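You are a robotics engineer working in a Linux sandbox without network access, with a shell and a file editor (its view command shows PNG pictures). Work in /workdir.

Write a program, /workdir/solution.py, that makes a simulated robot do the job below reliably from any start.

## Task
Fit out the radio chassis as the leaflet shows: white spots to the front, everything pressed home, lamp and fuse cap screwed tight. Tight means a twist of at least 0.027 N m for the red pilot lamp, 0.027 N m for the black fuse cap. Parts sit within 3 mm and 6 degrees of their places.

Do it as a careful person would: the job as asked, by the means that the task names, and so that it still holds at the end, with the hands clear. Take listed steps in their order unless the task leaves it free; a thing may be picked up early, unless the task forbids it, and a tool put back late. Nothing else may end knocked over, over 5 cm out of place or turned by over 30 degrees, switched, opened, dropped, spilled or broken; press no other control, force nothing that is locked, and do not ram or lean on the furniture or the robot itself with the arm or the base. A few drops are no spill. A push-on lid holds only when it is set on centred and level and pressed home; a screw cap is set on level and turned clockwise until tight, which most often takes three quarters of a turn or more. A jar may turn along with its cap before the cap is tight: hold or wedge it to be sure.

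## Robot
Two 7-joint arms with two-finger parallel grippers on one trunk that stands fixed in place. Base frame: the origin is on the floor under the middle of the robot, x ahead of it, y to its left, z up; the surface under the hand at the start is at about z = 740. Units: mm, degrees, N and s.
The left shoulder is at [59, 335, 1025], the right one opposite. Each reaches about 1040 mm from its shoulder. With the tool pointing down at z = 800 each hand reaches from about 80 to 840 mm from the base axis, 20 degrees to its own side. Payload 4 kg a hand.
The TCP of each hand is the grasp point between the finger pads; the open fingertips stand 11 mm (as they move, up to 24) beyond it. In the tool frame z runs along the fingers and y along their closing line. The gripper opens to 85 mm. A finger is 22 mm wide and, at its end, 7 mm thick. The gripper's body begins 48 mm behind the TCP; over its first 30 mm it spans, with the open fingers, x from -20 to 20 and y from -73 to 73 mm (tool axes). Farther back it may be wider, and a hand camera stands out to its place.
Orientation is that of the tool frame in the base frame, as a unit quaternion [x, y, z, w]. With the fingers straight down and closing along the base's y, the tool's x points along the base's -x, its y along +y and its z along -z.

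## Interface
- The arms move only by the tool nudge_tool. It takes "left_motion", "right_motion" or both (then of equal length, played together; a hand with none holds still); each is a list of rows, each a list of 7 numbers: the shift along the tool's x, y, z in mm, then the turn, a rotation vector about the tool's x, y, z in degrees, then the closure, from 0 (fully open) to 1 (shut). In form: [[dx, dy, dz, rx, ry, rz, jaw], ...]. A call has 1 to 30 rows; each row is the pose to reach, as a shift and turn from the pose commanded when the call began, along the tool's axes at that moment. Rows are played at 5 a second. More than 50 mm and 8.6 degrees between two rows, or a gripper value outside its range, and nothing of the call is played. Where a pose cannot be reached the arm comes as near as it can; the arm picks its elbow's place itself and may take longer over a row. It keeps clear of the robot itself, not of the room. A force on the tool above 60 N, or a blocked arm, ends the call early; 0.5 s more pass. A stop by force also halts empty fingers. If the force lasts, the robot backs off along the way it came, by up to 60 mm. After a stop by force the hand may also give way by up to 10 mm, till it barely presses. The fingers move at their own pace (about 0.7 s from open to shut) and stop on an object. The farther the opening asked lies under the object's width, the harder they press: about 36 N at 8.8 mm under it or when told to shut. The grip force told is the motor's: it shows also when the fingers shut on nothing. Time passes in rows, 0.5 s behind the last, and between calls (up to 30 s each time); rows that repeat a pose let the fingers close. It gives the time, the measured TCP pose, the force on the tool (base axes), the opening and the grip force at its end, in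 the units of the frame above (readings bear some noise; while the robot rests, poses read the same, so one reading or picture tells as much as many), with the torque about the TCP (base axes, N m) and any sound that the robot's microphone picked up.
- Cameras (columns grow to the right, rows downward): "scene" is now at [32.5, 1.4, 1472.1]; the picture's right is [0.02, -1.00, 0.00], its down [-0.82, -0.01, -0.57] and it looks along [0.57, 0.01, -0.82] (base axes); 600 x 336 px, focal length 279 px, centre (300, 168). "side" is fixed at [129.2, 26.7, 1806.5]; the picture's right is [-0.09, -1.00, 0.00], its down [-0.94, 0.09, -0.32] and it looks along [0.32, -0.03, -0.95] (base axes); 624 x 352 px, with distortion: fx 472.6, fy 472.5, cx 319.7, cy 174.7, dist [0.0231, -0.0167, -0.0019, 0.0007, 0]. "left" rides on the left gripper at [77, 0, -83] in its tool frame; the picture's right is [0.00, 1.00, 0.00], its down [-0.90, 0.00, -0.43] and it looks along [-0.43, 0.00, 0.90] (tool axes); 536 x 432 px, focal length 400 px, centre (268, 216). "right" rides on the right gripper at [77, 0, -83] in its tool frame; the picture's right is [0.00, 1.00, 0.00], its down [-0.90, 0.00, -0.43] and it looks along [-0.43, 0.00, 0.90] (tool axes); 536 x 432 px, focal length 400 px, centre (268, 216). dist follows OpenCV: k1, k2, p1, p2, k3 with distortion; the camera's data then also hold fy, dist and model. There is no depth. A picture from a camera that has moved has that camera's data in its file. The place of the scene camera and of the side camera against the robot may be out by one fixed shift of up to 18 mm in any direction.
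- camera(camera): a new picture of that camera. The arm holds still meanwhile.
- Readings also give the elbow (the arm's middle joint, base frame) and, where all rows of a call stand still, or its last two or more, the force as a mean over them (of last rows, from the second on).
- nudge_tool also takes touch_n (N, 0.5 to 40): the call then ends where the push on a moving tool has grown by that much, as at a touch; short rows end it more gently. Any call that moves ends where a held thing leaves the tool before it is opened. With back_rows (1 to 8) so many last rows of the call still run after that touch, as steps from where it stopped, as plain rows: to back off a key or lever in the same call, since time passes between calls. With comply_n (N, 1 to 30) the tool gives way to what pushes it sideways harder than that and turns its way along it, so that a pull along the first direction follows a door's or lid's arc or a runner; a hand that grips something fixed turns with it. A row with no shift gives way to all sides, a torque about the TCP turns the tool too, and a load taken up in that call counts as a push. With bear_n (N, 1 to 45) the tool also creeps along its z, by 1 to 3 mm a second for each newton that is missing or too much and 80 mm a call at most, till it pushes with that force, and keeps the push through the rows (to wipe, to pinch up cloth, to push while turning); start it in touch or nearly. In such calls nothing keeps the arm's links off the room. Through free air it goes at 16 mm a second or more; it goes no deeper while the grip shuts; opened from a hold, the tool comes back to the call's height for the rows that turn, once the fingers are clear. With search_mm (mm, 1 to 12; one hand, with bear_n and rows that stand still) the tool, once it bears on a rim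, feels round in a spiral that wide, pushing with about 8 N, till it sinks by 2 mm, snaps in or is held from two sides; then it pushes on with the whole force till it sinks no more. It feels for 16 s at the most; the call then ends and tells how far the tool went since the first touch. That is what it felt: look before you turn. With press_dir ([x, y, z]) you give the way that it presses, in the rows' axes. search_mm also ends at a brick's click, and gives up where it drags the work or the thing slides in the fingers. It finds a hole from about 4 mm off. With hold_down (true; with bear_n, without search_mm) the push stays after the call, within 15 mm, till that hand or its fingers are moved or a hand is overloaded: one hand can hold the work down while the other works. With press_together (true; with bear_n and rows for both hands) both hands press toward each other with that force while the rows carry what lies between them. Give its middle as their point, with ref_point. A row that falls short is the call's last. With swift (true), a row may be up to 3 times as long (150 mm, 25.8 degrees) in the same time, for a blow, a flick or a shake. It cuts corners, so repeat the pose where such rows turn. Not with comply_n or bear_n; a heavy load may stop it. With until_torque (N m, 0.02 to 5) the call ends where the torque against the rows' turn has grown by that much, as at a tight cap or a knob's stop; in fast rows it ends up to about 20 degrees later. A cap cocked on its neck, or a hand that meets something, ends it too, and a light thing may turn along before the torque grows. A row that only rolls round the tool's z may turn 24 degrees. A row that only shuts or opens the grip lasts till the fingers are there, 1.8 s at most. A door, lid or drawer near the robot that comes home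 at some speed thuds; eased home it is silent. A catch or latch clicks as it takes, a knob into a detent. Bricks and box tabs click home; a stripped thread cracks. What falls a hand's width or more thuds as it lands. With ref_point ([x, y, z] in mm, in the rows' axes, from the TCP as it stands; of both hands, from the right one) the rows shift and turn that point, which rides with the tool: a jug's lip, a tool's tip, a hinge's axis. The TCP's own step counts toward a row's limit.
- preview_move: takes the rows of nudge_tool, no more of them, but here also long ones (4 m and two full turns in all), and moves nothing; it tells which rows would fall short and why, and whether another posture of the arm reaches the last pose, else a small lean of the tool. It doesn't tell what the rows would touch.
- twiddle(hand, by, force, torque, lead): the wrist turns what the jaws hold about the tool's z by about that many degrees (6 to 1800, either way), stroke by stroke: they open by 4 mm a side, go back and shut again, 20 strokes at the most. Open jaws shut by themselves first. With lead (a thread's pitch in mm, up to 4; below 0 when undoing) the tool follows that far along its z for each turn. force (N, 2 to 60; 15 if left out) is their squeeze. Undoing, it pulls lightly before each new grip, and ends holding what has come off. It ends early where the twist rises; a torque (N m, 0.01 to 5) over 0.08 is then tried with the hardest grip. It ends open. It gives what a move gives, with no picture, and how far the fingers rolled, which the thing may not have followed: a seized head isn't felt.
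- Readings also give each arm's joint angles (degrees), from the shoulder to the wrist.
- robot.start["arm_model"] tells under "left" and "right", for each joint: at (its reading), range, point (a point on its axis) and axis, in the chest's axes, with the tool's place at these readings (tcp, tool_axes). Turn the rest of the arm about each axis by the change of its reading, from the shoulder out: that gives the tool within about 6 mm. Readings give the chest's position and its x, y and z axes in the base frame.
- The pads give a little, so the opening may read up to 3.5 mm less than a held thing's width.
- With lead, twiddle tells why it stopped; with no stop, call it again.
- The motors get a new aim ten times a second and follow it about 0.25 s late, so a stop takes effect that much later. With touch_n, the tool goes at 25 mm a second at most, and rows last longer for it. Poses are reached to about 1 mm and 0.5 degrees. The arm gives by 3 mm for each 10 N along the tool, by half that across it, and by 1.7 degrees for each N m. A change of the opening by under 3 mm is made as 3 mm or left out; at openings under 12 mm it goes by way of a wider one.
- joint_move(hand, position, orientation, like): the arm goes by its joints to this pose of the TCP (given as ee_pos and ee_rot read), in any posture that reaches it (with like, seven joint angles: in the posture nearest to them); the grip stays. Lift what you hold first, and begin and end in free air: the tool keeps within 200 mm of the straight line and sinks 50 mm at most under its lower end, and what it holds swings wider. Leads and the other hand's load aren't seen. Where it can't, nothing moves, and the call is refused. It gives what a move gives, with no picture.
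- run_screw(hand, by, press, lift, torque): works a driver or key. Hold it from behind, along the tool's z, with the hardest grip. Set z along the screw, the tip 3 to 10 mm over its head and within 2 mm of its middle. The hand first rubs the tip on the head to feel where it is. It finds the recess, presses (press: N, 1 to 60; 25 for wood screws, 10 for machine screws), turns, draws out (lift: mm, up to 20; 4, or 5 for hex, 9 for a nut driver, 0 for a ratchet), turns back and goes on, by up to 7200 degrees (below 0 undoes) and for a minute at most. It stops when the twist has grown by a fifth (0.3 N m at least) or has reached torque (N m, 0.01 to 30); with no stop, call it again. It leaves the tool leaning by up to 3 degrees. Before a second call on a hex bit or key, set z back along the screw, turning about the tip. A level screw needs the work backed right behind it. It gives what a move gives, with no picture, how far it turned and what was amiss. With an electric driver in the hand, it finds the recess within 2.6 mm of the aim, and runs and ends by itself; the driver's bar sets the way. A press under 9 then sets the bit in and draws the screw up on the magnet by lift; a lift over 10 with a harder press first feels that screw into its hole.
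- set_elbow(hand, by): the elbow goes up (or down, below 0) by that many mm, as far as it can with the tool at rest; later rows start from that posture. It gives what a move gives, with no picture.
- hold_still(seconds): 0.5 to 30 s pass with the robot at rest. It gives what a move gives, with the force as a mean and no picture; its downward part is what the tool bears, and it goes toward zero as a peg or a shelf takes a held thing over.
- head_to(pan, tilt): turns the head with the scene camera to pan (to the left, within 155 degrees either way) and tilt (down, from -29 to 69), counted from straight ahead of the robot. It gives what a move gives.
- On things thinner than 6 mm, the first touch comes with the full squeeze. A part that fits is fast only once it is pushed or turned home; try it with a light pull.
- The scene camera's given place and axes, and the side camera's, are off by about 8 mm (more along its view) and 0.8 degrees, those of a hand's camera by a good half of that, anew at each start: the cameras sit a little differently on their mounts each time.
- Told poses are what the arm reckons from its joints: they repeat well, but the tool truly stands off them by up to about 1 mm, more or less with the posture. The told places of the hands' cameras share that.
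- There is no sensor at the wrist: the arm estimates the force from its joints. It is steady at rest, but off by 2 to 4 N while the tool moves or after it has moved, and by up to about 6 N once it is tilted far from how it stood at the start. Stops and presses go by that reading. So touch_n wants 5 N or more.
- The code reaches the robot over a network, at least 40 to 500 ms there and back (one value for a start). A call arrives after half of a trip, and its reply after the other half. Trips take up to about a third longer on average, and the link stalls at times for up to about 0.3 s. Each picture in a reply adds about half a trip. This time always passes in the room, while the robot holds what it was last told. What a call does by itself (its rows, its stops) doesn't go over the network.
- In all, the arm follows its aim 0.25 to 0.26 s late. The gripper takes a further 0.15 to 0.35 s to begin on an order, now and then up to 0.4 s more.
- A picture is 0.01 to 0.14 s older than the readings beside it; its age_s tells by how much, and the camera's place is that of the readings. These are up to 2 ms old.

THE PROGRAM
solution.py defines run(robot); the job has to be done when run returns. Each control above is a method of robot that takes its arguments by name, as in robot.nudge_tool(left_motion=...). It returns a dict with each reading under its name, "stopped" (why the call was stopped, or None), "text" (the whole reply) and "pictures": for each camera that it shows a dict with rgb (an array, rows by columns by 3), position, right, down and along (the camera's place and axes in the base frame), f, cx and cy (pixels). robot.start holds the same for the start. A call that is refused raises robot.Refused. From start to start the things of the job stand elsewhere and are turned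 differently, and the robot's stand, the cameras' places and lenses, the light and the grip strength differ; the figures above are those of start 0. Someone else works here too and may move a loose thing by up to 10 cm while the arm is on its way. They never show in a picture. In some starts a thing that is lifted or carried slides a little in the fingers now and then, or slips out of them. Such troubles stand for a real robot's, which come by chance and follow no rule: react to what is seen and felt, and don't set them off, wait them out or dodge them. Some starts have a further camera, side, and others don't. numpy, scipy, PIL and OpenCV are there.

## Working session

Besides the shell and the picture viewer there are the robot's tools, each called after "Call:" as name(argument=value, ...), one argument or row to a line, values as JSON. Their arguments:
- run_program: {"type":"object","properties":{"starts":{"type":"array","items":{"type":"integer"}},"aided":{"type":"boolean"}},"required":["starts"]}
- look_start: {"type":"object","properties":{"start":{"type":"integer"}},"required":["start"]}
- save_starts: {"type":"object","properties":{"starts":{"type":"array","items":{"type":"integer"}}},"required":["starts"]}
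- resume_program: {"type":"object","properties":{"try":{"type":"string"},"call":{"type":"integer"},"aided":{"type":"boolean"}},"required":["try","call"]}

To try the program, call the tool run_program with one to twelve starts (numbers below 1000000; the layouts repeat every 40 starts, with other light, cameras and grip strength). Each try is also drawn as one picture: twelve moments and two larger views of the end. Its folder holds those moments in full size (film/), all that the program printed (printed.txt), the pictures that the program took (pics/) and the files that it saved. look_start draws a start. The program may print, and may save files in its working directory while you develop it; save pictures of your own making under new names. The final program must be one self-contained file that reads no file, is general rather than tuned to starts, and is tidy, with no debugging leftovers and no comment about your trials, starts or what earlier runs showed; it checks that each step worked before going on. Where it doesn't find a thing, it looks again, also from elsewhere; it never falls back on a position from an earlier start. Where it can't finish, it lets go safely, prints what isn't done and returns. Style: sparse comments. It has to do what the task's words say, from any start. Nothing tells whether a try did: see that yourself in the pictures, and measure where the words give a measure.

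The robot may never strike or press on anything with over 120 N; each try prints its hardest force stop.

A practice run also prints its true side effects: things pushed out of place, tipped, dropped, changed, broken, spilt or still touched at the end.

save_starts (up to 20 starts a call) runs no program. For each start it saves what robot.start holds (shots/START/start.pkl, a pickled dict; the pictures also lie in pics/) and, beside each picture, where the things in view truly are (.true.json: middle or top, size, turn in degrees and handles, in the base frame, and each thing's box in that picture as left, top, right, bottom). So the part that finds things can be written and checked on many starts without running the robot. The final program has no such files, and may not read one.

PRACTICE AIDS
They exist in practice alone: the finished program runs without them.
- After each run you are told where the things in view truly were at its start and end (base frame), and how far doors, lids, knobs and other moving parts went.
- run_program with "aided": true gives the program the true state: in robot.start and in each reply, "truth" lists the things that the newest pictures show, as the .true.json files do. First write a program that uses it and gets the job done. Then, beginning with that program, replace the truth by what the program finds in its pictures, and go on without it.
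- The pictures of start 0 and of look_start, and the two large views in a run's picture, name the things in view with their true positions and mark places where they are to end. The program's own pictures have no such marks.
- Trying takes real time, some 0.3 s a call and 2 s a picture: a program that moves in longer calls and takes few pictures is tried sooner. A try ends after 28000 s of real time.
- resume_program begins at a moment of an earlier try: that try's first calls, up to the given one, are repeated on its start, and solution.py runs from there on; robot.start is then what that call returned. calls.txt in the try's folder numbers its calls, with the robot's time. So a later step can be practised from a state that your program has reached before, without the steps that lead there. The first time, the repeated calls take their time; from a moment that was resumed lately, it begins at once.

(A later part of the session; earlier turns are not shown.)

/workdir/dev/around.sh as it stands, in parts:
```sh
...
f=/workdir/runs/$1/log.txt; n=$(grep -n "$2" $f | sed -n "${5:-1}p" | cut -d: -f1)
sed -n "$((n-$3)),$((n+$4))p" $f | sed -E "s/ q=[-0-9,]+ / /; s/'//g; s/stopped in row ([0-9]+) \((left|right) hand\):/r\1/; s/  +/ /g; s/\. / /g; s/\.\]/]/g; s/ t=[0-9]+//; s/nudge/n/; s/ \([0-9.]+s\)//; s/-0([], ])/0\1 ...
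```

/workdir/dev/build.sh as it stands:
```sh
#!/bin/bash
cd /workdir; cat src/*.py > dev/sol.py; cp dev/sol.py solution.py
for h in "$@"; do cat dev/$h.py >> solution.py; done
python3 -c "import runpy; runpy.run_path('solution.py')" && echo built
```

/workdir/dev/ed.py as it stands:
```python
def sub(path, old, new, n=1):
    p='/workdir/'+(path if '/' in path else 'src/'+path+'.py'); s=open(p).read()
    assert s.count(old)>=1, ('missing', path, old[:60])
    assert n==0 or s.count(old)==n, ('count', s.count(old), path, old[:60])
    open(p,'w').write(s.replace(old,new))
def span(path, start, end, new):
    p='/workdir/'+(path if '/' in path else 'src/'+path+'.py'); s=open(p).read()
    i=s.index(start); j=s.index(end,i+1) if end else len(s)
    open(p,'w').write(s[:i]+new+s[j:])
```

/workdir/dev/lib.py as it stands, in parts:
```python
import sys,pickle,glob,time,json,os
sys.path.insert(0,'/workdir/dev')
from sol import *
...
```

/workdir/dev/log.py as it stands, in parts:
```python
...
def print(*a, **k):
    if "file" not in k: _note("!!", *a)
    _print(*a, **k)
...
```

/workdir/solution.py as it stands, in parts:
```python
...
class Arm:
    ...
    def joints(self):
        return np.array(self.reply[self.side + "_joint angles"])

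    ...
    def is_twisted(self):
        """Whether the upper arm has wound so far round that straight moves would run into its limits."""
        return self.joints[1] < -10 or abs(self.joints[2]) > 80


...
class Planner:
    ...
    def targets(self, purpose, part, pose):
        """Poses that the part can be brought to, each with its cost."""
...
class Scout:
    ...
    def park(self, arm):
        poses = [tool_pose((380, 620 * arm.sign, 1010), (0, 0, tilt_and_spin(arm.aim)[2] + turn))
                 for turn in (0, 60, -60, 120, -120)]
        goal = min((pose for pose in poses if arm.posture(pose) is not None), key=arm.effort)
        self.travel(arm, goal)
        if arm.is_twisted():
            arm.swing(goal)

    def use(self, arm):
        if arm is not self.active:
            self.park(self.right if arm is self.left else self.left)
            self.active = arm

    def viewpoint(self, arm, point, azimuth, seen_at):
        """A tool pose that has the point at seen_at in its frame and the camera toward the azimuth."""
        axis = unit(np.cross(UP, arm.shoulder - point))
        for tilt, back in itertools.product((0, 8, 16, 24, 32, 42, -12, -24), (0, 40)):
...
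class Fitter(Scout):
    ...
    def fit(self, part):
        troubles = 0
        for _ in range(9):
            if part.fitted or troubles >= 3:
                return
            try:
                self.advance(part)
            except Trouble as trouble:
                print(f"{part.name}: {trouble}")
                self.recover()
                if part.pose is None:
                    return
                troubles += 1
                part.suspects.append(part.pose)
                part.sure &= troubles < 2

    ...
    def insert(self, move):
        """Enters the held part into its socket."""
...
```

```bash
cd /workdir && cat src/b_arm.py src/f_plan.py
```

```text
# ---------------------------------------------------------------- the arms

def tilt_and_spin(pose):
    """A tool's lean from straight down, as a level rotation vector, and its turn about the vertical."""
    axis = np.cross(pose[:3, 2], UP)
    tilt = unit(axis) * (180 - lean(pose))
    return np.r_[tilt[:2], bearing((turned(-tilt) @ pose)[:3, 0])]


def zyz_angles(pose):
    return np.array([bearing(pose[:, 2]), lean(pose), bearing(pose[2, :2] * [-1, 1])])


def tool_pose(position, angles):
    return shift(*position) @ turned([angles[0], angles[1], 0]) @ rz(angles[2]) @ rx(180)


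def between(start, goal, step=40.0, turn=0.0):
    """Poses a row apart along a straight line; the spin goes the way that is nearest to turn."""
    first, move = tilt_and_spin(start), goal[:3, 3] - start[:3, 3]
    change = tilt_and_spin(goal) - first
    change[2] = turn + wrap(change[2] - turn)
    count = max(np.linalg.norm(move) / step, (np.linalg.norm(change) + 0.4 * np.linalg.norm(change[:2])) / 8.3)
    shares = np.linspace(0, 1, int(np.ceil(count - 1e-4)) + 1)[1:]
    return [tool_pose(start[:3, 3] + share * move, first + share * change) for share in shares]


class Arm:
    def __init__(self, robot, side):
        self.robot, self.side, self.sign = robot, side, 1 if side == "left" else -1
        self.reply = robot.start
        model = robot.start["arm_model"][side]
        joints = np.array(model["point"]) + robot.start["chest position"]
        self.shoulder = joints[1]
        self.upper, self.fore = np.linalg.norm(joints[3] - joints[1]), np.linalg.norm(joints[5] - joints[3])
        self.hand = np.linalg.norm(np.subtract(model["tcp"], model["point"][5]))
        self.flange = np.eye(4)
        self.flange[:3, :3] = self.forward(model["at"])[:3, :3].T @ np.transpose(model["tool_axes"])
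        self.aim = self.pose
        self.jaw = 0.0
        self.sounds = ""
        self.load = self.grasp = None
        self.mount_error = np.zeros(6)
        self.gain = np.ones(3)

    @property
    def pose(self):
        pose = shift(*self.reply[self.side + "_ee_pos"])
        pose[:3, :3] = Rotation.from_quat(self.reply[self.side + "_ee_rot"]).as_matrix()
        return pose

    @property
    def joints(self):
        return np.array(self.reply[self.side + "_joint angles"])

    @property
    def opening(self):
        return self.reply[self.side + "_grip_width"]

    @property
    def force(self):
        return np.array(self.reply[self.side + "_force"])

    def forward(self, q):
        s = self.sign
        elbow = shift(*self.shoulder) @ rz(-s * q[0]) @ ry(q[1]) @ rz(s * q[2]) @ shift(z=self.upper)
        wrist = elbow @ ry(q[3]) @ shift(z=self.fore)
        return wrist @ rz(s * q[4]) @ ry(q[5]) @ rz(s * q[6]) @ shift(z=self.hand) @ self.flange

    def slack(self, pose):
        """How much farther the wrist could be from the shoulder."""
        return self.upper + self.fore - 10 - np.linalg.norm(to_world(pose, -self.hand * UP) - self.shoulder)

    def posture(self, pose, spare=4.0):
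        """Joint angles for a pose, with the elbow up and some room to spare in every joint, or None."""
        span = to_world(pose, -self.hand * UP) - self.shoulder
        d, a, b, s = np.linalg.norm(span), self.upper, self.fore, self.sign
        if min(self.slack(pose) + 8, d - 267, span[0] - 52) < 2 * spare:
            return None
        bend = np.degrees(np.arccos((d * d - a * a - b * b) / (2 * a * b)))
        pitch = np.degrees(np.arccos(span[2] / d) - np.arccos((d * d + a * a - b * b) / (2 * a * d)))
        for swivel in (0, -12, 12, -25, 25) if pitch > 12 else (0,):
            upper = turned(unit(span) * s * swivel) @ rz(bearing(span)) @ ry(pitch)
            q = zyz_angles(upper) * [-s, 1, s] if swivel else [-s * bearing(span), pitch, 0.0]
            w = zyz_angles((upper @ ry(bend)).T @ pose @ self.flange.T) * [s, 1, s]
            if min((162 - abs(w[0])) / 3, w[1] - 10, 115 - w[1], (172 - abs(w[2])) / 2) > spare:
                return np.r_[q, bend, w]
        return None

    def effort(self, pose):
        return abs(self.posture(pose)[6] - self.joints[6])

    def call(self, tool, **arguments):
        try:
            self.reply = getattr(self.robot, tool)(**arguments)
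        except self.robot.Refused as refusal:
            raise Trouble(f"{tool} was refused: {refusal}") from None
        self.sounds += " " + str(self.reply.get("heard", ""))
        if self.load:
            self.load.pose = self.pose @ inverse(self.grasp)
            if self.opening < 9:
                self.load.sure, self.load, self.aim = False, None, self.pose
                raise Trouble("it slipped out of the fingers")
        return self.reply["stopped"]

    def play(self, poses, **options):
        """Runs through the poses; returns why it stopped early, or None."""
        for first in range(0, len(poses), 21):
            steps = inverse(self.aim) @ np.array(poses[first:first + 21])
            turns = Rotation.from_matrix(steps[:, :3, :3]).as_rotvec(degrees=True)
            rows = np.c_[steps[:, :3, 3], turns, [self.jaw] * len(steps)].round(4).tolist()
            stopped = self.call("nudge_tool", **{self.side + "_motion": rows}, **options)
            self.aim = self.pose if stopped or "bear_n" in options else poses[first + len(rows) - 1]
            if stopped:
                return stopped
        return None

    def line(self, goal, step=35.0, **options):
        return self.play(between(self.aim, goal, step), **options)

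    def descend(self, over, depth, force):
        """Brings the tool exactly to a pose and from there down, till it meets the force."""
        if self.line(over, touch_n=9):
            return
        miss = (over - self.pose)[:3, 3]
        if np.linalg.norm(miss[:2]) > 0.35:
            self.play([shift(*miss) @ self.aim])
        self.line(shift(z=-depth) @ self.aim, 1.5, touch_n=force)

    def bear(self, pose, point, force, sway=0.0):
        """Pushes straight down at a point, with the tool at the pose; sway is the radius of a wiggle.

        The arm gives at its wrist, elbow and shoulder, so it is aimed beyond the pose by as much.
        """
        push, elbow = -force * UP, np.array(self.reply[self.side + "_elbow"])
        hinge = unit(np.cross(elbow - self.shoulder, to_world(pose, -self.hand * UP) - elbow))
        for pivot, give in ((pose[:3, 3], 1.7 * np.eye(3)), (elbow, 0.042 * np.outer(hinge, hinge)),
                            (self.shoulder, 0.065 * np.eye(3))):
            pose = shift(*pivot) @ turned(give @ np.cross(point - pivot, push) / 1000) @ shift(*-pivot) @ pose
        pose = shift(*0.15 * (push + push @ pose[:3, 2] * pose[:3, 2])) @ pose
        poses = between(self.aim, pose, 2.2)
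        poses += [shift(*offset) @ pose for offset in circle(0, 0, 0, sway, 8)[0] if sway] * 2
        return self.play(poses + [pose])

    def ease(self):
        """Takes the push off a tool that is held back."""
        if np.linalg.norm((self.aim - self.pose)[:3, 3]) > 2.5:
            self.line(self.pose)

    def feel_round(self, radius, force):
        self.play([self.aim] * 2, bear_n=force, search_mm=radius, press_dir=(-self.aim[2, :3]).tolist())

    def set_opening(self, opening):
        jaw = float(np.clip(1 - opening / 85, 0, 1))
        if jaw != self.jaw or abs(self.opening - opening) > 3:
            self.jaw = jaw
            self.play([self.aim])

    def route(self, goal, height):
        """Poses that lead up to the height, across and down to the goal, within the joints' ranges."""
        joints = np.linspace(self.joints, self.posture(goal, 0), 16)
        turn = wrap(np.diff([tilt_and_spin(self.forward(q))[2] for q in joints])).sum()
        above = [shift(z=max(height - pose[2, 3], 0)) @ pose for pose in (self.aim, goal)]
        poses = between(self.aim, above[0]) + between(*above, turn=turn) + between(above[1], goal)
        for i, pose in enumerate(poses):
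            inward = unit((self.shoulder - to_world(pose, -self.hand * UP))[:2])
            poses[i] = shift(*inward * max(-1.2 * self.slack(pose), 0)) @ pose
        return poses

    def swing(self, pose):
        stopped = self.call("joint_move", hand=self.side, like=self.posture(pose, 0).tolist(),
                            position=pose[:3, 3].tolist(),
                            orientation=Rotation.from_matrix(pose[:3, :3]).as_quat().tolist())
        self.aim = self.pose if stopped else pose
        return stopped

    def is_at(self, pose):
        miss = inverse(pose) @ self.pose
        return np.linalg.norm(miss[:3, 3]) < 4 and np.trace(miss[:3, :3]) > 2.998

    def is_twisted(self):
        """Whether the upper arm has wound so far round that straight moves would run into its limits."""
        return self.joints[1] < -10 or abs(self.joints[2]) > 80


# ---------------------------------------------------------------- planning

# purpose: fit (into its socket), stand (upright, to take it anew), lay (where there is more
# room), sweep or tow (out of a tight spot, pushed by the fingers or slid under their tips).
# grasp: the tool's pose in the part's frame.
Move = namedtuple("Move", "purpose arm part grasp width opening target cost")
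PURPOSES = ("fit", "stand", "lay", "sweep")
HOVER = 50.0


def grasp_turns(purpose, part, pose):
    """Turns of the tool in the part's frame that leave the jaws about level, each with its cost."""
    shape, upright = part.shape, abs(pose[2, 2]) > 0.98
    if shape.depth or upright:
        azimuths = range(0, 360, 90 if shape.depth else 15)
    else:
        azimuths = bearing(pose[2]) + np.add.outer([0, 180], [0, 9, -9, 17, -17, 24, -24]).ravel()
    turns = []
    for azimuth, pitch in itertools.product(azimuths, np.arange(-180, 180, 7.5)):
        off_spot = abs(wrap(azimuth + 90)) * (part.period == 360 and purpose == "fit")
        if purpose == "fit" and part.kind == "plug" and (off_spot > 50 or abs(pitch) > 46 or not upright):
            continue
        if purpose == "lay":
            turns.append((0, rz(azimuth) @ ry(pitch) @ rx(180)))
        elif abs(pitch) <= 60:
            turns.append((abs(pitch) + pitch ** 2 / 100 + off_spot / 4, rz(azimuth) @ ry(pitch) @ rx(180)))
    if purpose == "lay" and shape.height < 75:
        turns += [(40, rz(bearing(pose[2]) + roll) @ ry(90) @ rx(180) @ rz(end))
                  for roll in range(-30, 31, 10) for end in (90, -90)]
    return [(cost + 180 - lean(tool) + 60 * abs(tool[2, 1]), turn) for cost, turn in turns
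            if lean(tool := pose @ turn) > 118 and abs(tool[2, 1]) < 0.42]


def lying(shape, pose):
    """The part on its side on a level at the origin, with the same side up as in the pose."""
    roll = bearing(pose[2]) - wrap(bearing(pose[2]), 90) * bool(shape.depth)
    flat = ry(-shape.recline) @ rz(-roll) @ shift(z=-shape.height / 2)
    return shift(z=-to_world(flat, shape.hull)[:, 2].min()) @ flat


def way_out(tool):
    """Up, as nearly as the jaws can go without moving toward what is between them."""
    return unit(UP - tool[2, 1] * tool[:3, 1])


class Planner:
    """Chooses the next move that brings a part nearer to its socket."""

    def __init__(self, bench, arms):
        self.bench, self.arms = bench, arms
        self.failed = []

    @contextmanager
    def attempt(self, tool):
        """Has later plans shun a tool pose if what is done there goes wrong."""
        try:
            yield
        except Trouble:
            self.failed.append(tool)
            raise

    def by_distance(self, pose):
        return sorted(self.arms, key=lambda arm: np.linalg.norm(arm.shoulder - pose[:3, 3]))

    def plan(self, part):
        arms = self.by_distance(part.pose)
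        fits = [move for arm in arms if (move := self.cheapest("fit", arm, part, part.pose))]
        if fits:
            return min(fits, key=lambda move: move.cost + 25 * (move.arm is not arms[0]))
        return self.regrasp(part) or next((move for arm in arms for move in self.ways_to_free(arm, part)), None)

    def regrasp(self, part, clear_of=None):
        return next(filter(None, (self.cheapest(purpose, arm, part, part.pose, clear_of=clear_of)
                                  for arm in self.by_distance(part.pose) for purpose in ("stand", "lay"))), None)

    def ways_to_free(self, arm, part):
        """Moves for a part that can't be gripped: drags that free it, neighbours put aside, harmless drags."""
        def distance(pose):
            return np.linalg.norm((pose[:3, 3] - arm.shoulder)[:2])

        def harmless(moves):
            return (move for move in moves if distance(move.target) < max(distance(move.part.pose), 660))

        def gap(other, pose):
            return part.distance(to_world(pose, other.shape.hull)).min()

        drags = self.drags(arm, part)
        yield from (move for move in drags[:30] if self.leads_on("sweep", part, move.target))
        neighbours = sorted((other for other in self.bench.parts if other is not part and other.sure
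                             and not other.fitted and gap(other, other.pose) < 45),
                            key=lambda other: gap(other, other.pose))
        yield from filter(None, (self.regrasp(other, part) for other in neighbours))
        yield from (move for other in neighbours for move in harmless(self.drags(arm, other))
                    if gap(other, move.target) > gap(other, other.pose) + 18)
        yield from harmless(drags)

    def leads_on(self, purpose, part, pose):
        arms = self.by_distance(pose)[:1 + (purpose == "stand")]
        return purpose == "fit" or any(self.cheapest(later, arm, part, pose, np.inf)
                                       for later in PURPOSES[:PURPOSES.index(purpose)] for arm in arms)

    def cheapest(self, purpose, arm, part, pose, margin=3.0, clear_of=None):
        """A move whose cost is within the margin of the least, or None."""
        targets = [(cost, target) for cost, target in self.targets(purpose, part, pose)
                   if not clear_of or clear_of.distance(to_world(target, part.shape.middle * UP)) > 110]
        spin = tilt_and_spin(arm.aim)[2]
        turns = [(cost + abs(wrap(bearing((pose @ turn)[:3, 0]) - spin)) / 40, turn)
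                 for cost, turn in grasp_turns(purpose, part, pose)]
        roll = 70 if part.kind == "screw" else 140
        best, limit, leads_on = None, np.inf, {}
        for cost, turn in sorted(turns, key=lambda turn: turn[0]):
            rough = shift(z=part.shape.grips[0]) @ turn @ shift(z=-10)
            if cost >= limit or (cost := cost + self.strain(arm, pose @ rough)) >= limit:
                continue
            ends = []
            for extra, grasp, width, opening in self.grips(part, turn):
                if cost + extra + min(ends, default=[0])[0] >= limit:
                    continue
                start = cost + extra + self.crowding(arm, pose @ grasp, opening, part)
                if start < limit and not ends:
                    ends = sorted((far + self.strain(arm, target @ rough, pose @ rough, roll), i)
                                  for i, (far, target) in enumerate(targets) if cost + far < limit)
                for end, i in ends:
                    if start + end >= limit or list(leads_on.values()).count(False) > 20:
                        break
                    total = start + end + self.crowding(arm, targets[i][1] @ grasp, opening, part)
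                    if total < limit and i not in leads_on:
                        leads_on[i] = self.leads_on(purpose, part, targets[i][1])
                    if total < limit and leads_on[i]:
                        best = Move(purpose, arm, part, grasp, width, opening, targets[i][1], total)
                        limit = total - margin
        return best

    @staticmethod
    def grips(part, turn):
        """Places of the fingers for a turn of the tool, as (cost, grasp, width, opening)."""
        shape = part.shape
        depths = [(16, 0)] * (part.kind != "screw") + [(10, 2), (6, 6), (4, 14), (1, 20 if shape.depth else 50)]
        endwise = abs(turn[2, 1]) > 0.9
        places = [(shape.height / 2, aside) for aside in (0, 2.5, -2.5)] if endwise else [(z, 0) for z in shape.grips]
        for rank, (height, aside) in enumerate(places):
            body = to_local(shift(z=height) @ turn, shape.hull)
            width = np.ptp(body[np.hypot(body[:, 0], body[:, 2]) < 12, 1])
            for depth, shallow in depths:
                grasp = shift(z=height) @ turn @ shift(aside, 0, depth - tip_length(width))
                for gap, narrow in ((12, 0), (7, 8)):
                    yield (1 if endwise else 10) * rank + shallow + narrow, grasp, width, min(width + gap, 85)

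    def drags(self, arm, part):
        """The sweeps and tows that there is room for, the cheapest first."""
        bench, centre, axis = self.bench, part.centre, bearing(part.pose[:3, 2])
        if bench.manner(part.shape, part.pose) == "sunk":
            return []
        body = to_world(part.pose, part.shape.hull)
        upper = body[body[:, 2] > body[:, 2].min() + 9]
        least_room, least_inset = min(bench.room(upper, but=[part]), 1) - 2, min(bench.inset(centre) - 5, 45)
        ways = [(axis + turn, "astride", 0) for turn in (90, -90)]
        ways += [(bearing(board.pose[:3, 0]) + turn, "behind", 30)
                 for board in bench.boards for turn in range(0, 360, 15) if board.covers(centre, 60)]
        ways += [(axis + turn, "atop", 45) for turn in range(0, 360, 30)]
        moves = []
        for (way, contact, extra), length in itertools.product(ways, (22, 40, 70, 110)):
            ahead = rz(way)[:3, 0]
            steps = [ahead * step for step in np.linspace(0, length, length // 10 + 1)]
            if (bench.inset(centre + steps[-1]) < least_inset
                    or any(bench.room(upper + step, but=[part]) < least_room for step in steps)):
                continue
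            for tool, opening in self.contacts(part, way, contact):
                cost = self.strain(arm, tool) + length / 3 + extra
                if cost < np.inf and all(self.crowding(arm, shift(*s) @ tool, opening, part) < np.inf for s in steps):
                    target = shift(*steps[-1] + ahead * 5 * (contact == "behind")) @ part.pose
                    moves.append(Move("tow" if contact == "atop" else "sweep", arm, part, inverse(part.pose) @ tool,
                                      0, opening, target, cost))
                    break
        return sorted(moves, key=lambda move: move.cost)

    @staticmethod
    def contacts(part, way, contact):
        """Tool poses and openings with the fingers astride the part, shut behind it or atop it."""
        shape, tips, ahead = part.shape, part.centre, rz(way)[:3, 0]
        body = to_world(part.pose, shape.hull)
        heights = np.arange(tips[2] - 2, body[:, 2].max() - 4, 2)
        if contact == "astride":
            opening, spins = 2 * shape.radius + 6, way + np.arange(90, 450, 180)
        elif contact == "behind":
            opening, spins = 0, way + np.arange(90, 450, 90)
            tips = tips + ahead * (((body - tips) @ ahead).min() - 18)
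        else:
            ridged = not shape.depth and abs(part.pose[2, 2]) < 0.9
            opening, spins = shape.radius * ridged, bearing(part.pose[:3, 2]) + np.arange(0, 360, 180 if ridged else 45)
            heights = [body[:, 2].max() + 7]
        for height, tilt, spin in itertools.product(heights, sorted(range(-45, 46, 15), key=abs), spins):
            yield tool_pose((*tips[:2], height), (0, 0, spin)) @ ry(tilt) @ shift(z=-tip_length(opening)), opening

    def strain(self, arm, pose, before=None, roll=140):
        """The cost of a pose near the limits of the arm or near one that failed; inf if out of reach."""
        above = shift(z=HOVER + 15) @ pose
        if arm.slack(above) < 0:
            return np.inf
        q = arm.posture(pose)
        if q is None or arm.posture(above) is None:
            return np.inf
        excess = [35 - q[5], q[5] - 100, (abs(q[4]) - 70) / 2, (abs(q[6]) - roll) / 2, abs(q[2]) / 4,
                  q[3] - 125, 2 * (q[0] - 56), (15 - arm.slack(above)) / 3]
        cost = np.maximum(excess, 0).sum()
        if before is not None:
            cost += abs(arm.posture(before) - q)[4:].sum() / 25
        return cost + 40 * sum(np.linalg.norm((pose - other)[:3] * [60, 60, 60, 1]) < 25 for other in self.failed)

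    def crowding(self, arm, tool, opening, part):
        """The cost of little room for the hand on its way to a pose; inf if it doesn't get there."""
        room = np.inf
        for height in (0, 14, 35):
            room = min(room, self.bench.hand_room(shift(*way_out(tool) * height) @ tool, opening, [part]))
            if room < 1:
                return np.inf
        if any(arm.posture(shift(z=height) @ tool) is None for height in (0, HOVER + 5)):
            return np.inf
        return 8 * max(2.5 - room, 0) + max(6 - room, 0) / 2

    def roomiest(self, tool, move):
        """The tool's pose, shifted and turned a little where that keeps the hand off things."""
        def moved(x):
            return shift(*tool[:3, 3] + [x[0], x[1], 0]) @ rz(1.5 * x[2]) @ shift(*-tool[:3, 3]) @ tool

        def merit(x):
            return min(self.bench.hand_room(moved(x), move.opening, [move.part]), 2.5) - 0.2 * np.linalg.norm(x)

        return tool if merit((0, 0, 0)) >= 2.5 else moved(max(itertools.product((0, 1.2, -1.2), repeat=3), key=merit))

    def targets(self, purpose, part, pose):
        """Poses that the part can be brought to, each with its cost."""
        bench, shape = self.bench, part.shape
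        if purpose == "fit":
            return [(0, bench.seat(part, part.home) @ rz(yaw)) for yaw in range(0, 360, part.period or 15)]
        if purpose == "stand" and part.kind == "plug":
            places = [hole for hole in bench.holes()[:-1] if bench.room([hole + 26 * UP], but=[part]) > 24]
            rest = shift(z=-shape.base)
        elif purpose == "stand":
            places, rest = bench.free_places(part, pose[:3, 3]) * (part.kind == "push"), np.eye(4)
        else:
            places, rest = bench.free_places(part, pose[:3, 3]), lying(shape, pose)
        return [(np.linalg.norm(place - pose[:3, 3]) / 40 + np.linalg.norm(place[:2] - [400, 250]) / 40,
                 shift(*place) @ rz(yaw) @ rest) for place in places for yaw in range(0, 360, 20)]
```

```bash
cd /workdir && cat > dev/twist.py <<'E'
import re,glob,sys
for d in sorted(sum([glob.glob(f'/workdir/runs/{a}*') for a in sys.argv[1:]],[])):
    out=[];prev={}
    for l in open(d+'/log.txt'):
        m=re.match(r'#(\d+) t=\d+ ([lr]) (\w+).* p=(\S+) a=(\S+) w=(\S+) .* q=(\S+)',l)
        if not m: continue
        q=[float(x) for x in m[7].split(',')]; tw=q[1]<-10 or abs(q[2])>80
        if tw!=prev.get(m[2],False): out.append(f"{'+' if tw else '-'}#{m[1]}{m[2]}"+(f"({m[4]} q={m[7]})" if tw else m[3]))
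        prev[m[2]]=tw
    if out: print(d[-4:],*out)
E
python dev/twist.py 020 023 024 025; sed -n '/^#28[0-9] /,/^#308/p' runs/025_start1100/log.txt | grep -v "PIC\|recog\|board\|load" | cut -c1-140 | head -40; grep -h '^!!' runs/02[0345]*/log.txt | sed 's/^!! [a-z ]*: //' | sort | uniq -c | sort -rn
```

```text
1016 +#29l(484.9,300.8,1049.3 q=-41,41,-86,85,41,91,138) -#31lnudge10 +#223l(429.9,354.7,905.7 q=-53,48,-84,111,51,71,102) -#226lnudge21 +#248l(348.7,307.8,889.5 q=-45,59,-92,116,50,84,108) -#250lnudge16 +#561l(427.4,390.3,905.2 q=-59,51,-87,111,54,75,120) -#563lnudge16
1027 +#155l(380.0,233.1,1009.8 q=-43,33,-92,105,34,78,122) -#156lnudge3 +#174l(258.8,276.9,930.7 q=-66,29,-106,134,32,60,96) -#228ljoint0
1037 +#255l(516.7,337.4,906.3 q=-42,58,-84,95,58,82,118) -#257lnudge10
1046 +#288l(624.4,337.8,905.4 q=33,67,92,74,-68,98,-118) -#291lnudge21 +#396l(649.6,283.5,918.2 q=35,63,83,66,-63,94,-137) -#401lnudge2
1064 +#168l(596.3,141.5,840.9 q=86,88,84,93,-36,44,-65) -#176lnudge21 +#254l(457.3,274.6,897.5 q=58,48,85,110,-50,73,-121) -#256lnudge21
1070 +#299l(520.2,345.3,885.6 q=76,120,123,137,78,-70,176) -#309ljoint0
1073 +#156l(360.6,353.5,1010.1 q=22,-11,13,127,18,49,-66) -#157lnudge21
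1083 +#195l(400.1,249.1,908.9 q=-38,44,-83,115,48,68,103) -#198lnudge18 +#259l(499.1,410.1,905.8 q=-52,56,-82,97,56,80,132) -#261lnudge21 +#279l(311.4,239.5,892.6 q=-40,44,-93,129,50,65,90) -#281lnudge19 +#319l(419.2,336.8,905.5 q=-52,48,-85,113,51,71,119) -#321lnudge6
1088 +#262l(516.7,336.8,906.2 q=-60,72,-95,97,52,72,7) -#265lnudge21 +#301l(538.8,270.2,912.9 q=-32,66,-92,90,66,92,62) -#303lnudge21 +#321l(503.0,269.1,904.7 q=-35,64,-92,97,64,88,112) -#323lnudge21 +#362l(507.4,208.2,905.6 q=-25,57,-82,94,57,80,112) -#364lnudge5
1094 +#252l(663.1,265.6,905.3 q=-17,82,-110,60,-88,-111,175) -#253ljoint0
1097 +#245l(409.8,297.9,905.3 q=-46,44,-82,115,48,67,123) -#247lnudge3 +#283l(411.1,239.0,906.3 q=-36,51,-88,112,53,74,109) -#285lnudge21 +#385l(500.4,358.2,905.8 q=-46,60,-89,98,61,85,129) -#387lnudge16 +#405l(499.4,237.5,905.6 q=-30,59,-86,97,60,84,116) -#407lnudge5 +#452l(552.7,376.0,876.9 q=-51,88,-86,57,28,98,91) -#463lnudge16 +#484l(501.7,298.1,905.5 q=-38,64,-92,98,64,88,120) -#489lnudge2 +#491l(540.9,297.6,854.2 q=-35,66,-82,94,66,81,95) -#492lnudge6
1098 +#174l(328.4,225.4,888.1 q=82,30,85,130,-38,54,-96) -#176lnudge20
1096 +#404l(455.4,272.4,905.8 q=-38,49,-81,106,52,72,108) -#406lnudge16 +#545l(427.0,388.4,905.7 q=-58,51,-86,111,53,74,121) -#547lnudge16
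1100 +#285l(243.1,282.6,933.8 q=-68,34,-113,136,34,63,114) -#333ljoint0
1105 +#215l(441.1,351.9,906.4 q=-51,49,-82,109,51,72,127) -#217lnudge21 +#236l(450.6,234.0,904.9 q=-33,51,-83,106,54,74,110) -#238lnudge21 +#379l(444.7,292.4,905.2 q=-42,49,-82,108,52,72,117) -#381lnudge16
1109 +#305l(428.1,361.6,905.9 q=-54,54,-91,111,56,78,112) -#310lnudge2 +#312l(465.9,371.5,836.7 q=-50,63,-83,110,66,75,116) -#313lnudge13 +#324l(442.3,304.1,907.9 q=-44,54,-88,109,56,78,106) -#326lnudge4 +#447l(458.2,244.8,930.5 q=-34,56,-92,102,56,84,98) -#453lnudge2 +#455l(494.9,253.2,865.6 q=-32,56,-83,115,77,72,82) -#456lnudge14 +#486l(552.9,263.3,917.1 q=-29,58,-81,86,58,85,9) -#489lnudge18
#280 t=635 l nudge2 {'bear_n': 15, 'search_mm': 3} p=452.8,-66.1,848.4 a=-0,1,-165 w=27.7 F=-2,3,0 q=19,57,-55,76,46,70,89  stopped in row 2
#281 t=638 l nudge13  p=451.3,-66.3,844.1 a=-0,-0,-165 w=27.7 F=-4,5,32 q=19,56,-54,78,47,69,88 snap  
#282 t=639 l nudge1  p=451.3,-66.3,844.1 a=-0,-0,-165 w=27.7 F=-3,3,1 q=19,56,-54,78,46,69,88   
#283 t=640 l nudge1  p=451.4,-66.3,844.0 a=0,-0,-165 w=40.0 F=-2,3,0 q=19,56,-54,78,46,69,88   
#284 t=642 l nudge3  p=451.3,-66.1,894.5 a=-0,-0,-165 w=40.0 F=-0,1,-1 q=19,53,-56,74,43,74,90   
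#285 t=644 l nudge12  p=243.1,282.6,933.8 a=-0,-0,-180 w=84.8 F=-0,2,-2 q=-68,34,-113,136,34,63,114   
#287 t=649 l nudge20  p=244.2,281.4,933.8 a=-0,0,-20 w=84.8 F=0,3,-1 q=-113,9,-129,135,9,51,-2   
    plan yellow coil LAY left cost=98 w=64/71 tips=[ 6. -9. 32.] from [244. 275. 763.][  4.  20. -10.] to [334. 244. 781.][  3.  20. -10.] (
#289 t=656 l nudge8  p=243.4,274.8,812.5 a=4,20,-10 w=70.8 F=1,2,0 q=-137,-34,-135,132,-27,47,34   
#291 t=657 l nudge1  p=242.3,274.8,812.4 a=4,20,-10 w=70.8 F=0,2,-1 q=-136,-34,-135,132,-27,47,34   
#292 t=660 l nudge2 {'touch_n': 9} p=241.6,275.3,762.0 a=4,20,-10 w=70.8 F=-1,1,0 q=-142,-42,-141,134,-37,39,42   
#293 t=662 l nudge1  p=241.7,275.3,762.4 a=4,20,-10 w=64.1 F=-1,1,0 q=-142,-42,-141,134,-37,39,42   
#294 t=663 l nudge3  p=242.0,275.5,797.8 a=4,20,-10 w=64.1 F=-2,1,-1 q=-138,-36,-136,133,-30,45,37   
#295 t=664 l nudge4  p=332.9,244.1,811.4 a=1,20,-8 w=64.1 F=-2,-0,-3 q=-140,-41,-137,115,-30,59,31   
#297 t=665 l nudge1 {'touch_n': 9} p=332.1,244.2,799.6 a=1,20,-8 w=64.1 F=-1,2,-1 q=-141,-42,-137,116,-32,58,32   
#298 t=669 l nudge16 {'touch_n': 8} p=331.7,244.0,782.0 a=1,20,-8 w=64.1 F=0,1,1 q=-142,-44,-139,116,-33,55,33  stopped in row 15 (left hand
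#299 t=670 l nudge1  p=332.5,244.0,782.2 a=1,20,-8 w=70.8 F=0,2,0 q=-142,-44,-139,116,-33,55,33   
#300 t=671 l nudge3  p=332.3,246.1,832.8 a=1,20,-8 w=70.8 F=2,2,-1 q=-139,-38,-134,115,-28,62,30   
#301 t=673 l nudge7  p=335.3,249.6,913.6 a=-0,0,-20 w=84.8 F=-0,2,-1 q=-123,-13,-127,124,-14,48,26   
#303 t=678 l nudge20  p=335.2,249.9,913.1 a=-0,0,180 w=84.8 F=0,1,0 q=-147,-9,-156,125,-5,46,176   
    plan yellow coil STAND left cost=189 w=28/40 tips=[-0. -5. 31.] from [335. 254. 788.][-30.   4.  82.] to [485. 383. 789.][-60.   0. -90.
#305 t=686 l nudge21  p=335.6,253.2,912.9 a=-19,3,-18 w=40.3 F=0,1,-2 q=-143,-17,-124,126,-37,60,60   
#306 t=690 l nudge15  p=335.6,254.3,838.0 a=-30,5,82 w=40.3 F=0,2,1 q=-155,-42,-117,130,-59,75,-2   
#308 t=691 l nudge1  p=335.6,253.1,838.3 a=-30,5,82 w=40.3 F=0,2,0 q=-155,-42,-117,130,-59,75,-2   
     43 !! All parts are fitted.
     16 there is no way to take it
      5 it slipped out of the fingers
      5 it is not where it was
      4 the hand was stopped on its way down
      4 !! Stopping: a step of the leaflet could not be finished.
      3 the fingers did not close on it
      3 it is nowhere to be seen
      3 it did not go all the way down
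      2 joint_move was refused: it found no way there; nothing moved
      2 a pose is out of reach
      2 !! Not done: crystal, blue coil, yellow coil, green coil, can over the green coil, can over the yellow coil, can over the blue coil, clear valve, grey valve, gold valve, red valve.
      1 it is not in its socket
      1 !! real 2229 cpu 248 pics 132
      1 !! real 2178 cpu 47 pics 104
      1 !! real 2169 cpu 91 pics 118
      1 !! real 2144 cpu 47 pics 114
      1 !! real 2094 cpu 44 pics 112
      1 !! real 2090 cpu 36 pics 95
      1 !! real 2052 cpu 38 pics 94
      1 !! real 2046 cpu 46 pics 105
      1 !! real 1961 cpu 48 pics 114
      1 !! real 1932 cpu 58 pics 92
      1 !! real 1929 cpu 43 pics 98
      1 !! real 1912 cpu 39 pics 99
      1 !! real 1897 cpu 52 pics 110
      1 !! real 1885 cpu 39 pics 102
      1 !! real 1868 cpu 44 pics 110
      1 !! real 1852 cpu 56 pics 102
      1 !! real 1831 cpu 56 pics 110
      1 !! real 1754 cpu 44 pics 101
      1 !! real 1750 cpu 36 pics 98
      1 !! real 1738 cpu 46 pics 87
      1 !! real 1733 cpu 45 pics 115
      1 !! real 1726 cpu 39 pics 95
      1 !! real 1725 cpu 39 pics 104
      1 !! real 1725 cpu 39 pics 102
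      1 !! real 1723 cpu 43 pics 107
      1 !! real 1691 cpu 46 pics 92
      1 !! real 1691 cpu 43 pics 89
      1 !! real 1689 cpu 41 pics 108
      1 !! real 1688 cpu 44 pics 103
      1 !! real 1679 cpu 43 pics 100
      1 !! real 1676 cpu 34 pics 102
      1 !! real 1652 cpu 46 pics 107
      1 !! real 1643 cpu 41 pics 88
      1 !! real 1640 cpu 53 pics 114
      1 !! real 1637 cpu 38 pics 93
      1 !! real 1621 cpu 37 pics 89
      1 !! real 1620 cpu 31 pics 89
      1 !! real 1618 cpu 56 pics 106
      1 !! real 1600 cpu 38 pics 98
      1 !! real 1595 cpu 46 pics 102
      1 !! real 1574 cpu 41 pics 100
      1 !! real 1566 cpu 39 pics 95
      1 !! real 1554 cpu 45 pics 97
      1 !! real 1488 cpu 227 pics 100
      1 !! real 1416 cpu 194 pics 105
      1 !! real 1242 cpu 37 pics 135
      1 !! real 1088 cpu 221 pics 77
      1 !! Not done: green coil, can over the green coil, can over the yellow coil, can over the blue coil, clear valve, grey valve, gold valve, red valve.
      1 !! Not done: blue coil, can over the green coil, can over the yellow coil, can over the blue coil, clear valve, grey valve, gold valve, red valve.
```

```bash
cd /workdir && for s in 1133 1105; do echo == $s; n=$(grep -n '^!!' runs/025_start$s/log.txt | head -1 | cut -d: -f1); a=$(head -$n runs/025_start$s/log.txt | grep -n ' plan ' | tail -1 | cut -d: -f1); (sed -n "$a,$((a+19))p" runs/025_start$s/log.txt; echo ...; sed -n "$((n-1)),$((n+24))p" runs/025_start$s/log.txt | grep -v nudge) | sed -E "s/ q=[-0-9,]+ / /; s/'//g; s/stopped in row ([0-9]+) \((left|right) hand\):/r\1/; s/  +/ /g; s/\. / /g; s/\.\]/]/g; s/ t=[0-9]+//; s/nudge/n/; s/ \([0-9.]+s\)//; s/-0([], ])/0\1/g" | cut -c1-130; done
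```

```text
== 1133
 plan clear valve STAND left cost=148 w=40/52 tips=[ 0 -14 65] from [663 360 766][ 12 22 -30] to [645 266 822][-60 0 -90]
#427 l n19 p=662.0,357.9,817.3 a=12,22,-30 w=52.1 F=1,1,-1 
#428 PIC76 left
 recognise clear valve n=1 merit=0.61 at=[597 398 754] lean=85
#429 l n1 p=661.9,357.7,817.5 a=12,22,-30 w=52.1 F=2,1,-1 
#430 l n2 {touch_n: 9} p=662.5,359.0,767.6 a=12,22,-30 w=52.1 F=0,0,0 
#431 l n1 p=662.3,358.7,767.4 a=12,22,-30 w=38.3 F=0,0,-1 
#432 l n3 p=662.4,357.9,802.3 a=12,22,-30 w=38.9 F=1,0,0 
#433 l n19 p=644.6,266.2,854.7 a=-61,0,-90 w=38.9 F=-1,-2,1 
#434 PIC77 left
 load clear valve foot moved [0 0 0] turned [0 0 0] 
 board rack [-1.9 1.1] 0.07 support=0.58 n=154
#435 l n1 p=646.1,267.8,854.6 a=-61,0,-90 w=38.9 F=-1,-1,1 
#436 l n1 {touch_n: 9} p=646.1,267.4,842.7 a=-61,0,-90 w=38.9 F=-1,0,2 
#437 l n1 p=647.1,269.7,840.6 a=-61,0,-90 w=38.9 F=-2,0,3 
#438 l n16 {touch_n: 8} p=647.3,269.9,835.6 a=-61,0,-90 w=38.3 F=-2,0,4 r9 TOUCH 
#439 l n1 p=647.0,270.3,839.0 a=-61,0,-90 w=38.3 F=-2,-1,2 
#440 l n1 {touch_n: 9} p=645.8,268.4,839.0 a=-60,-1,-90 w=38.3 F=0,0,2 
#441 l n1 p=646.8,266.7,840.1 a=-60,-1,-90 w=38.3 F=0,0,2 
#442 l n16 {touch_n: 8} p=647.1,266.7,836.0 a=-60,0,-90 w=38.3 F=0,-1,3 r8 TOUCH 
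...
!! clear valve: it did not go all the way down
#549 PIC78 left
 load clear valve foot moved [0 0 0] turned [0 0 0] 
#557 PIC79 left
#559 PIC80 left
#561 PIC81 left
 board rack [-0.1 -1.4] 0.17 support=0.69 n=304
 recognise gold valve n=3 merit=0.74 at=[733 240 746] lean=0
 recognise clear valve n=3 merit=0.68 at=[596 398 754] lean=85
#564 PIC82 left
#567 PIC83 left
== 1105
 plan grey valve LAY left cost=19 w=38/50 tips=[ 7 -14 70] from [706 244 764][ 0 -1 4] to [465 233 785][ 5 1 100]
#405 l n16 p=704.5,245.5,815.1 a=0,-1,4 w=50.0 F=0,1,2 
#406 PIC71 left
 recognise grey valve n=1 merit=0.63 at=[637 240 754] lean=85
#407 l n1 p=705.5,245.6,817.5 a=0,-1,3 w=50.0 F=0,1,0 
#408 l n2 {touch_n: 9} p=705.1,245.4,766.8 a=0,-1,3 w=50.0 F=0,-1,1 
#409 l n1 p=705.2,245.4,767.2 a=0,-1,3 w=36.3 F=0,0,1 
#410 l n3 p=704.7,245.9,802.3 a=0,-1,3 w=36.6 F=-2,0,1 
#411 l n17 p=464.6,233.1,816.6 a=1,0,101 w=36.6 F=-2,0,1 
#412 PIC72 left
 load grey valve foot moved [0 0 0] turned [0 0 0] 
#413 l n1 {touch_n: 9} p=464.3,233.1,816.2 a=1,0,101 w=36.6 F=0,2,0 r1 TOUCH 
#414 l n1 p=463.8,233.0,820.0 a=2,0,101 w=36.6 F=1,1,-1 
#415 l n1 p=463.7,232.6,839.7 a=1,0,101 w=36.6 F=0,2,1 
!! grey valve: it did not go all the way down
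#416 l n17 p=705.5,244.2,798.0 a=1,-1,4 w=36.6 F=0,1,0 
#417 PIC73 left
 load grey valve foot moved [-0.8 0.9 32 ] turned [ 0.3 11.6 -0.6] 
#418 l n3 p=712.7,245.3,814.6 a=0,10,3 w=36.6 F=0,-1,0 
#419 PIC74 left
...
!! grey valve: it did not go all the way down
#417 PIC73 left
 load grey valve foot moved [-0.8 0.9 32 ] turned [ 0.3 11.6 -0.6] 
#419 PIC74 left
 load grey valve foot moved [0 0 0] turned [0 0 0] 
#428 PIC75 left
#430 PIC76 left
#432 PIC77 left
 board rack [-0.2 -0.2] -0.03 support=0.86 n=319
 recognise grey valve n=3 merit=0.58 at=[640 240 754] lean=86
#435 PIC78 left
```

```bash
cd /workdir && for d in runs/024_* runs/025_*; do echo -n "${d: -4}: "; grep twidd $d/log.txt | sed -E 's/.* p=[-0-9.]+,[-0-9.]+,([0-9.]+) .* q=[-0-9,]+ (.*)\[([-0-9.]+)\].*/\2 \3/' | awk '{printf "%s%s ", $NF, (/torque/?"T":"")}'; echo; done; grep -m2 twidd runs/025_start1133/log.txt | cut -c1-330; grep -c crack runs/02[345]*/log.txt | grep -v ':0'
cat > /tmp/e.py <<'E'
import sys; sys.path.insert(0,'/workdir/dev')
from ed import *
sub('g_scout','''            self.active = arm

''','''            self.active = arm
        elif arm.is_twisted(120):
            self.park(arm)

''')
sub('g_scout','if arm.is_twisted():','if arm.is_twisted(80):')
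sub('b_arm','def is_twisted(self):','def is_twisted(self, limit):')
sub('b_arm','return self.joints[1] < -10 or abs(self.joints[2]) > 80','return self.joints[1] < -limit / 8 or abs(self.joints[2]) > limit')
E
python /tmp/e.py; dev/build.sh; cp -r src bak/src_13; sed -n 1,30p solution.py; python -m pyflakes solution.py 2>&1 | head; awk 'length>120' solution.py | wc -l; grep -n "open(\|pickle\|truth\|TODO" solution.py
```

```text
1081: 703.0T 2.0T 721.0T 1.0T 
1083: 709.0T 2.0T 702.0T 2.0T 
1085: 719.0T 3.0T 707.0T 2.0T 
1088: 725.0T 2.0T 702.0T 2.0T 
1090: 720.0T 2.0T 713.0T 2.0T 
1091: 719.0T 2.0T 692.0T 1.0T 
1093: 
1094: 725.0T 2.0T 702.0T 1.0T 
1095: 699.0T 2.0T 702.0T 2.0T 
1097: 719.0T 1.0T 706.0T 2.0T 
1098: 715.0T 2.0T 692.0T 2.0T 
1110: 700.0T 2.0T 692.0T 2.0T 
1082: 699.0T 1.0T 682.0T 2.0T 
1096: 709.0T 2.0T 716.0T 2.0T 
1099: 725.0T 1.0T 723.0T 2.0T 
1100: 705.0T 2.0T 702.0T 2.0T 
1101: 725.0T 2.0T 696.0T 1.0T 
1103: 721.0T 2.0T 
1105: 720.0T 2.0T 710.0T 2.0T 
1106: 728.0T 2.0T 709.0T 2.0T 
1108: 697.0T 2.0T 
1109: 719.0T 3.0T 703.0T 2.0T 
1111: 709.0T 2.0T 712.0T 2.0T 
1133: 701.0T 2.0T 699.0T 1.0T 
#63 t=171 r twidd0 {'by': 1200, 'force': 15, 'torque': 0.06, 'lead': 1.5} p=627.9,-233.9,833.3 a=-0,0,-56 w=24.0 F=-0,-0,1 q=20,49,21,75,-18,60,-54  the twist at the wrist rose to the torque asked for [701.0]
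#64 t=182 r twidd0 {'by': 1200, 'force': 15, 'torque': 0.06, 'lead': 1.5} p=628.0,-234.4,833.3 a=0,1,-64 w=23.2 F=-0,0,-0 q=21,49,22,75,-19,61,-60  the twist at the wrist rose to the torque asked for [2.0]
built
"""Fits out the valve radio chassis in the order of its leaflet.

Lengths are in mm and angles in degrees; poses are 4 x 4 matrices in the base frame.
"""
import itertools
from collections import namedtuple
from contextlib import contextmanager, suppress
from functools import cached_property, lru_cache

import cv2
import numpy as np
from scipy.optimize import least_squares
from scipy.spatial.transform import Rotation

TABLE = 740.0
UP = np.array([0.0, 0.0, 1.0])


class Trouble(Exception):
    """A step did not work out."""


# ---------------------------------------------------------------- geometry

def unit(v):
    v = np.asarray(v, float)
    return v / (np.linalg.norm(v, axis=-1, keepdims=True) + 1e-12)


def wrap(angle, period=360):
python3.13: No module named pyflakes
0
```

```bash
cd /workdir && cat > /tmp/e.py <<'E'
import sys; sys.path.insert(0,'/workdir/dev')
from ed import *
sub('b_arm','self.joints[1] < -limit / 8 or','self.joints[1] < -10 or')
sub('h_fit','''    except Trouble as trouble:
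        print(f"Stopping: {trouble}.")''','''    except Exception as trouble:
        print(f"Stopping: {trouble}.")''')
E
python /tmp/e.py; dev/build.sh; rm -r bak/src_13; cp -r src bak/src_13; cp solution.py bak/final_13.py
python - <<'E'
import ast,re,collections
s=open('/workdir/solution.py').read(); t=ast.parse(s)
names=[n.name for n in ast.walk(t) if isinstance(n,(ast.FunctionDef,ast.ClassDef))]+[x.id for n in t.body if isinstance(n,ast.Assign) for x in ast.walk(n.targets[0]) if isinstance(x,ast.Name)]
print('unused:',[n for n in names if len(re.findall(r'\b'+n+r'\b',s))<2])
print([l.strip() for l in s.splitlines() if '#' in l and '-----' not in l])
E
ls runs/025_start1133/film runs/025_start1133/pics | tr '\n' ' ' | cut -c1-500
```

```text
built
unused: []
['# The chroma of a material in shade and in gloss, and its spread in hue and in brightness.', '# purpose: fit (into its socket), stand (upright, to take it anew), lay (where there is more', '# room), sweep or tow (out of a tight spot, pushed by the fingers or slid under their tips).', "# grasp: the tool's pose in the part's frame.", '# Offsets along and across the jaws at which a hole of the rack is felt for.', 'TIGHT = 0.06  # N m', 'THREAD = 720  # degrees from the first bite to the seat']
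runs/025_start1133/film: 00_0s.png 01_31s.png 02_65s.png 03_103s.png 04_277s.png 05_343s.png 06_477s.png 07_594s.png 08_824s.png 09_1130s.png 10_1256s.png 11_1396s.png  runs/025_start1133/pics: 000_left.json 000_left.png 000_right.json 000_right.png 000_scene.json 000_scene.png 000_side.json 000_side.png 005_scene.json 005_scene.png 009_left.json 009_left.png 011_left.json 011_left.png 014_left.json 014_left.png 016_left.json 016_left.png 018_left.json 018_left.png 023_left.json 023_left.png 025
```

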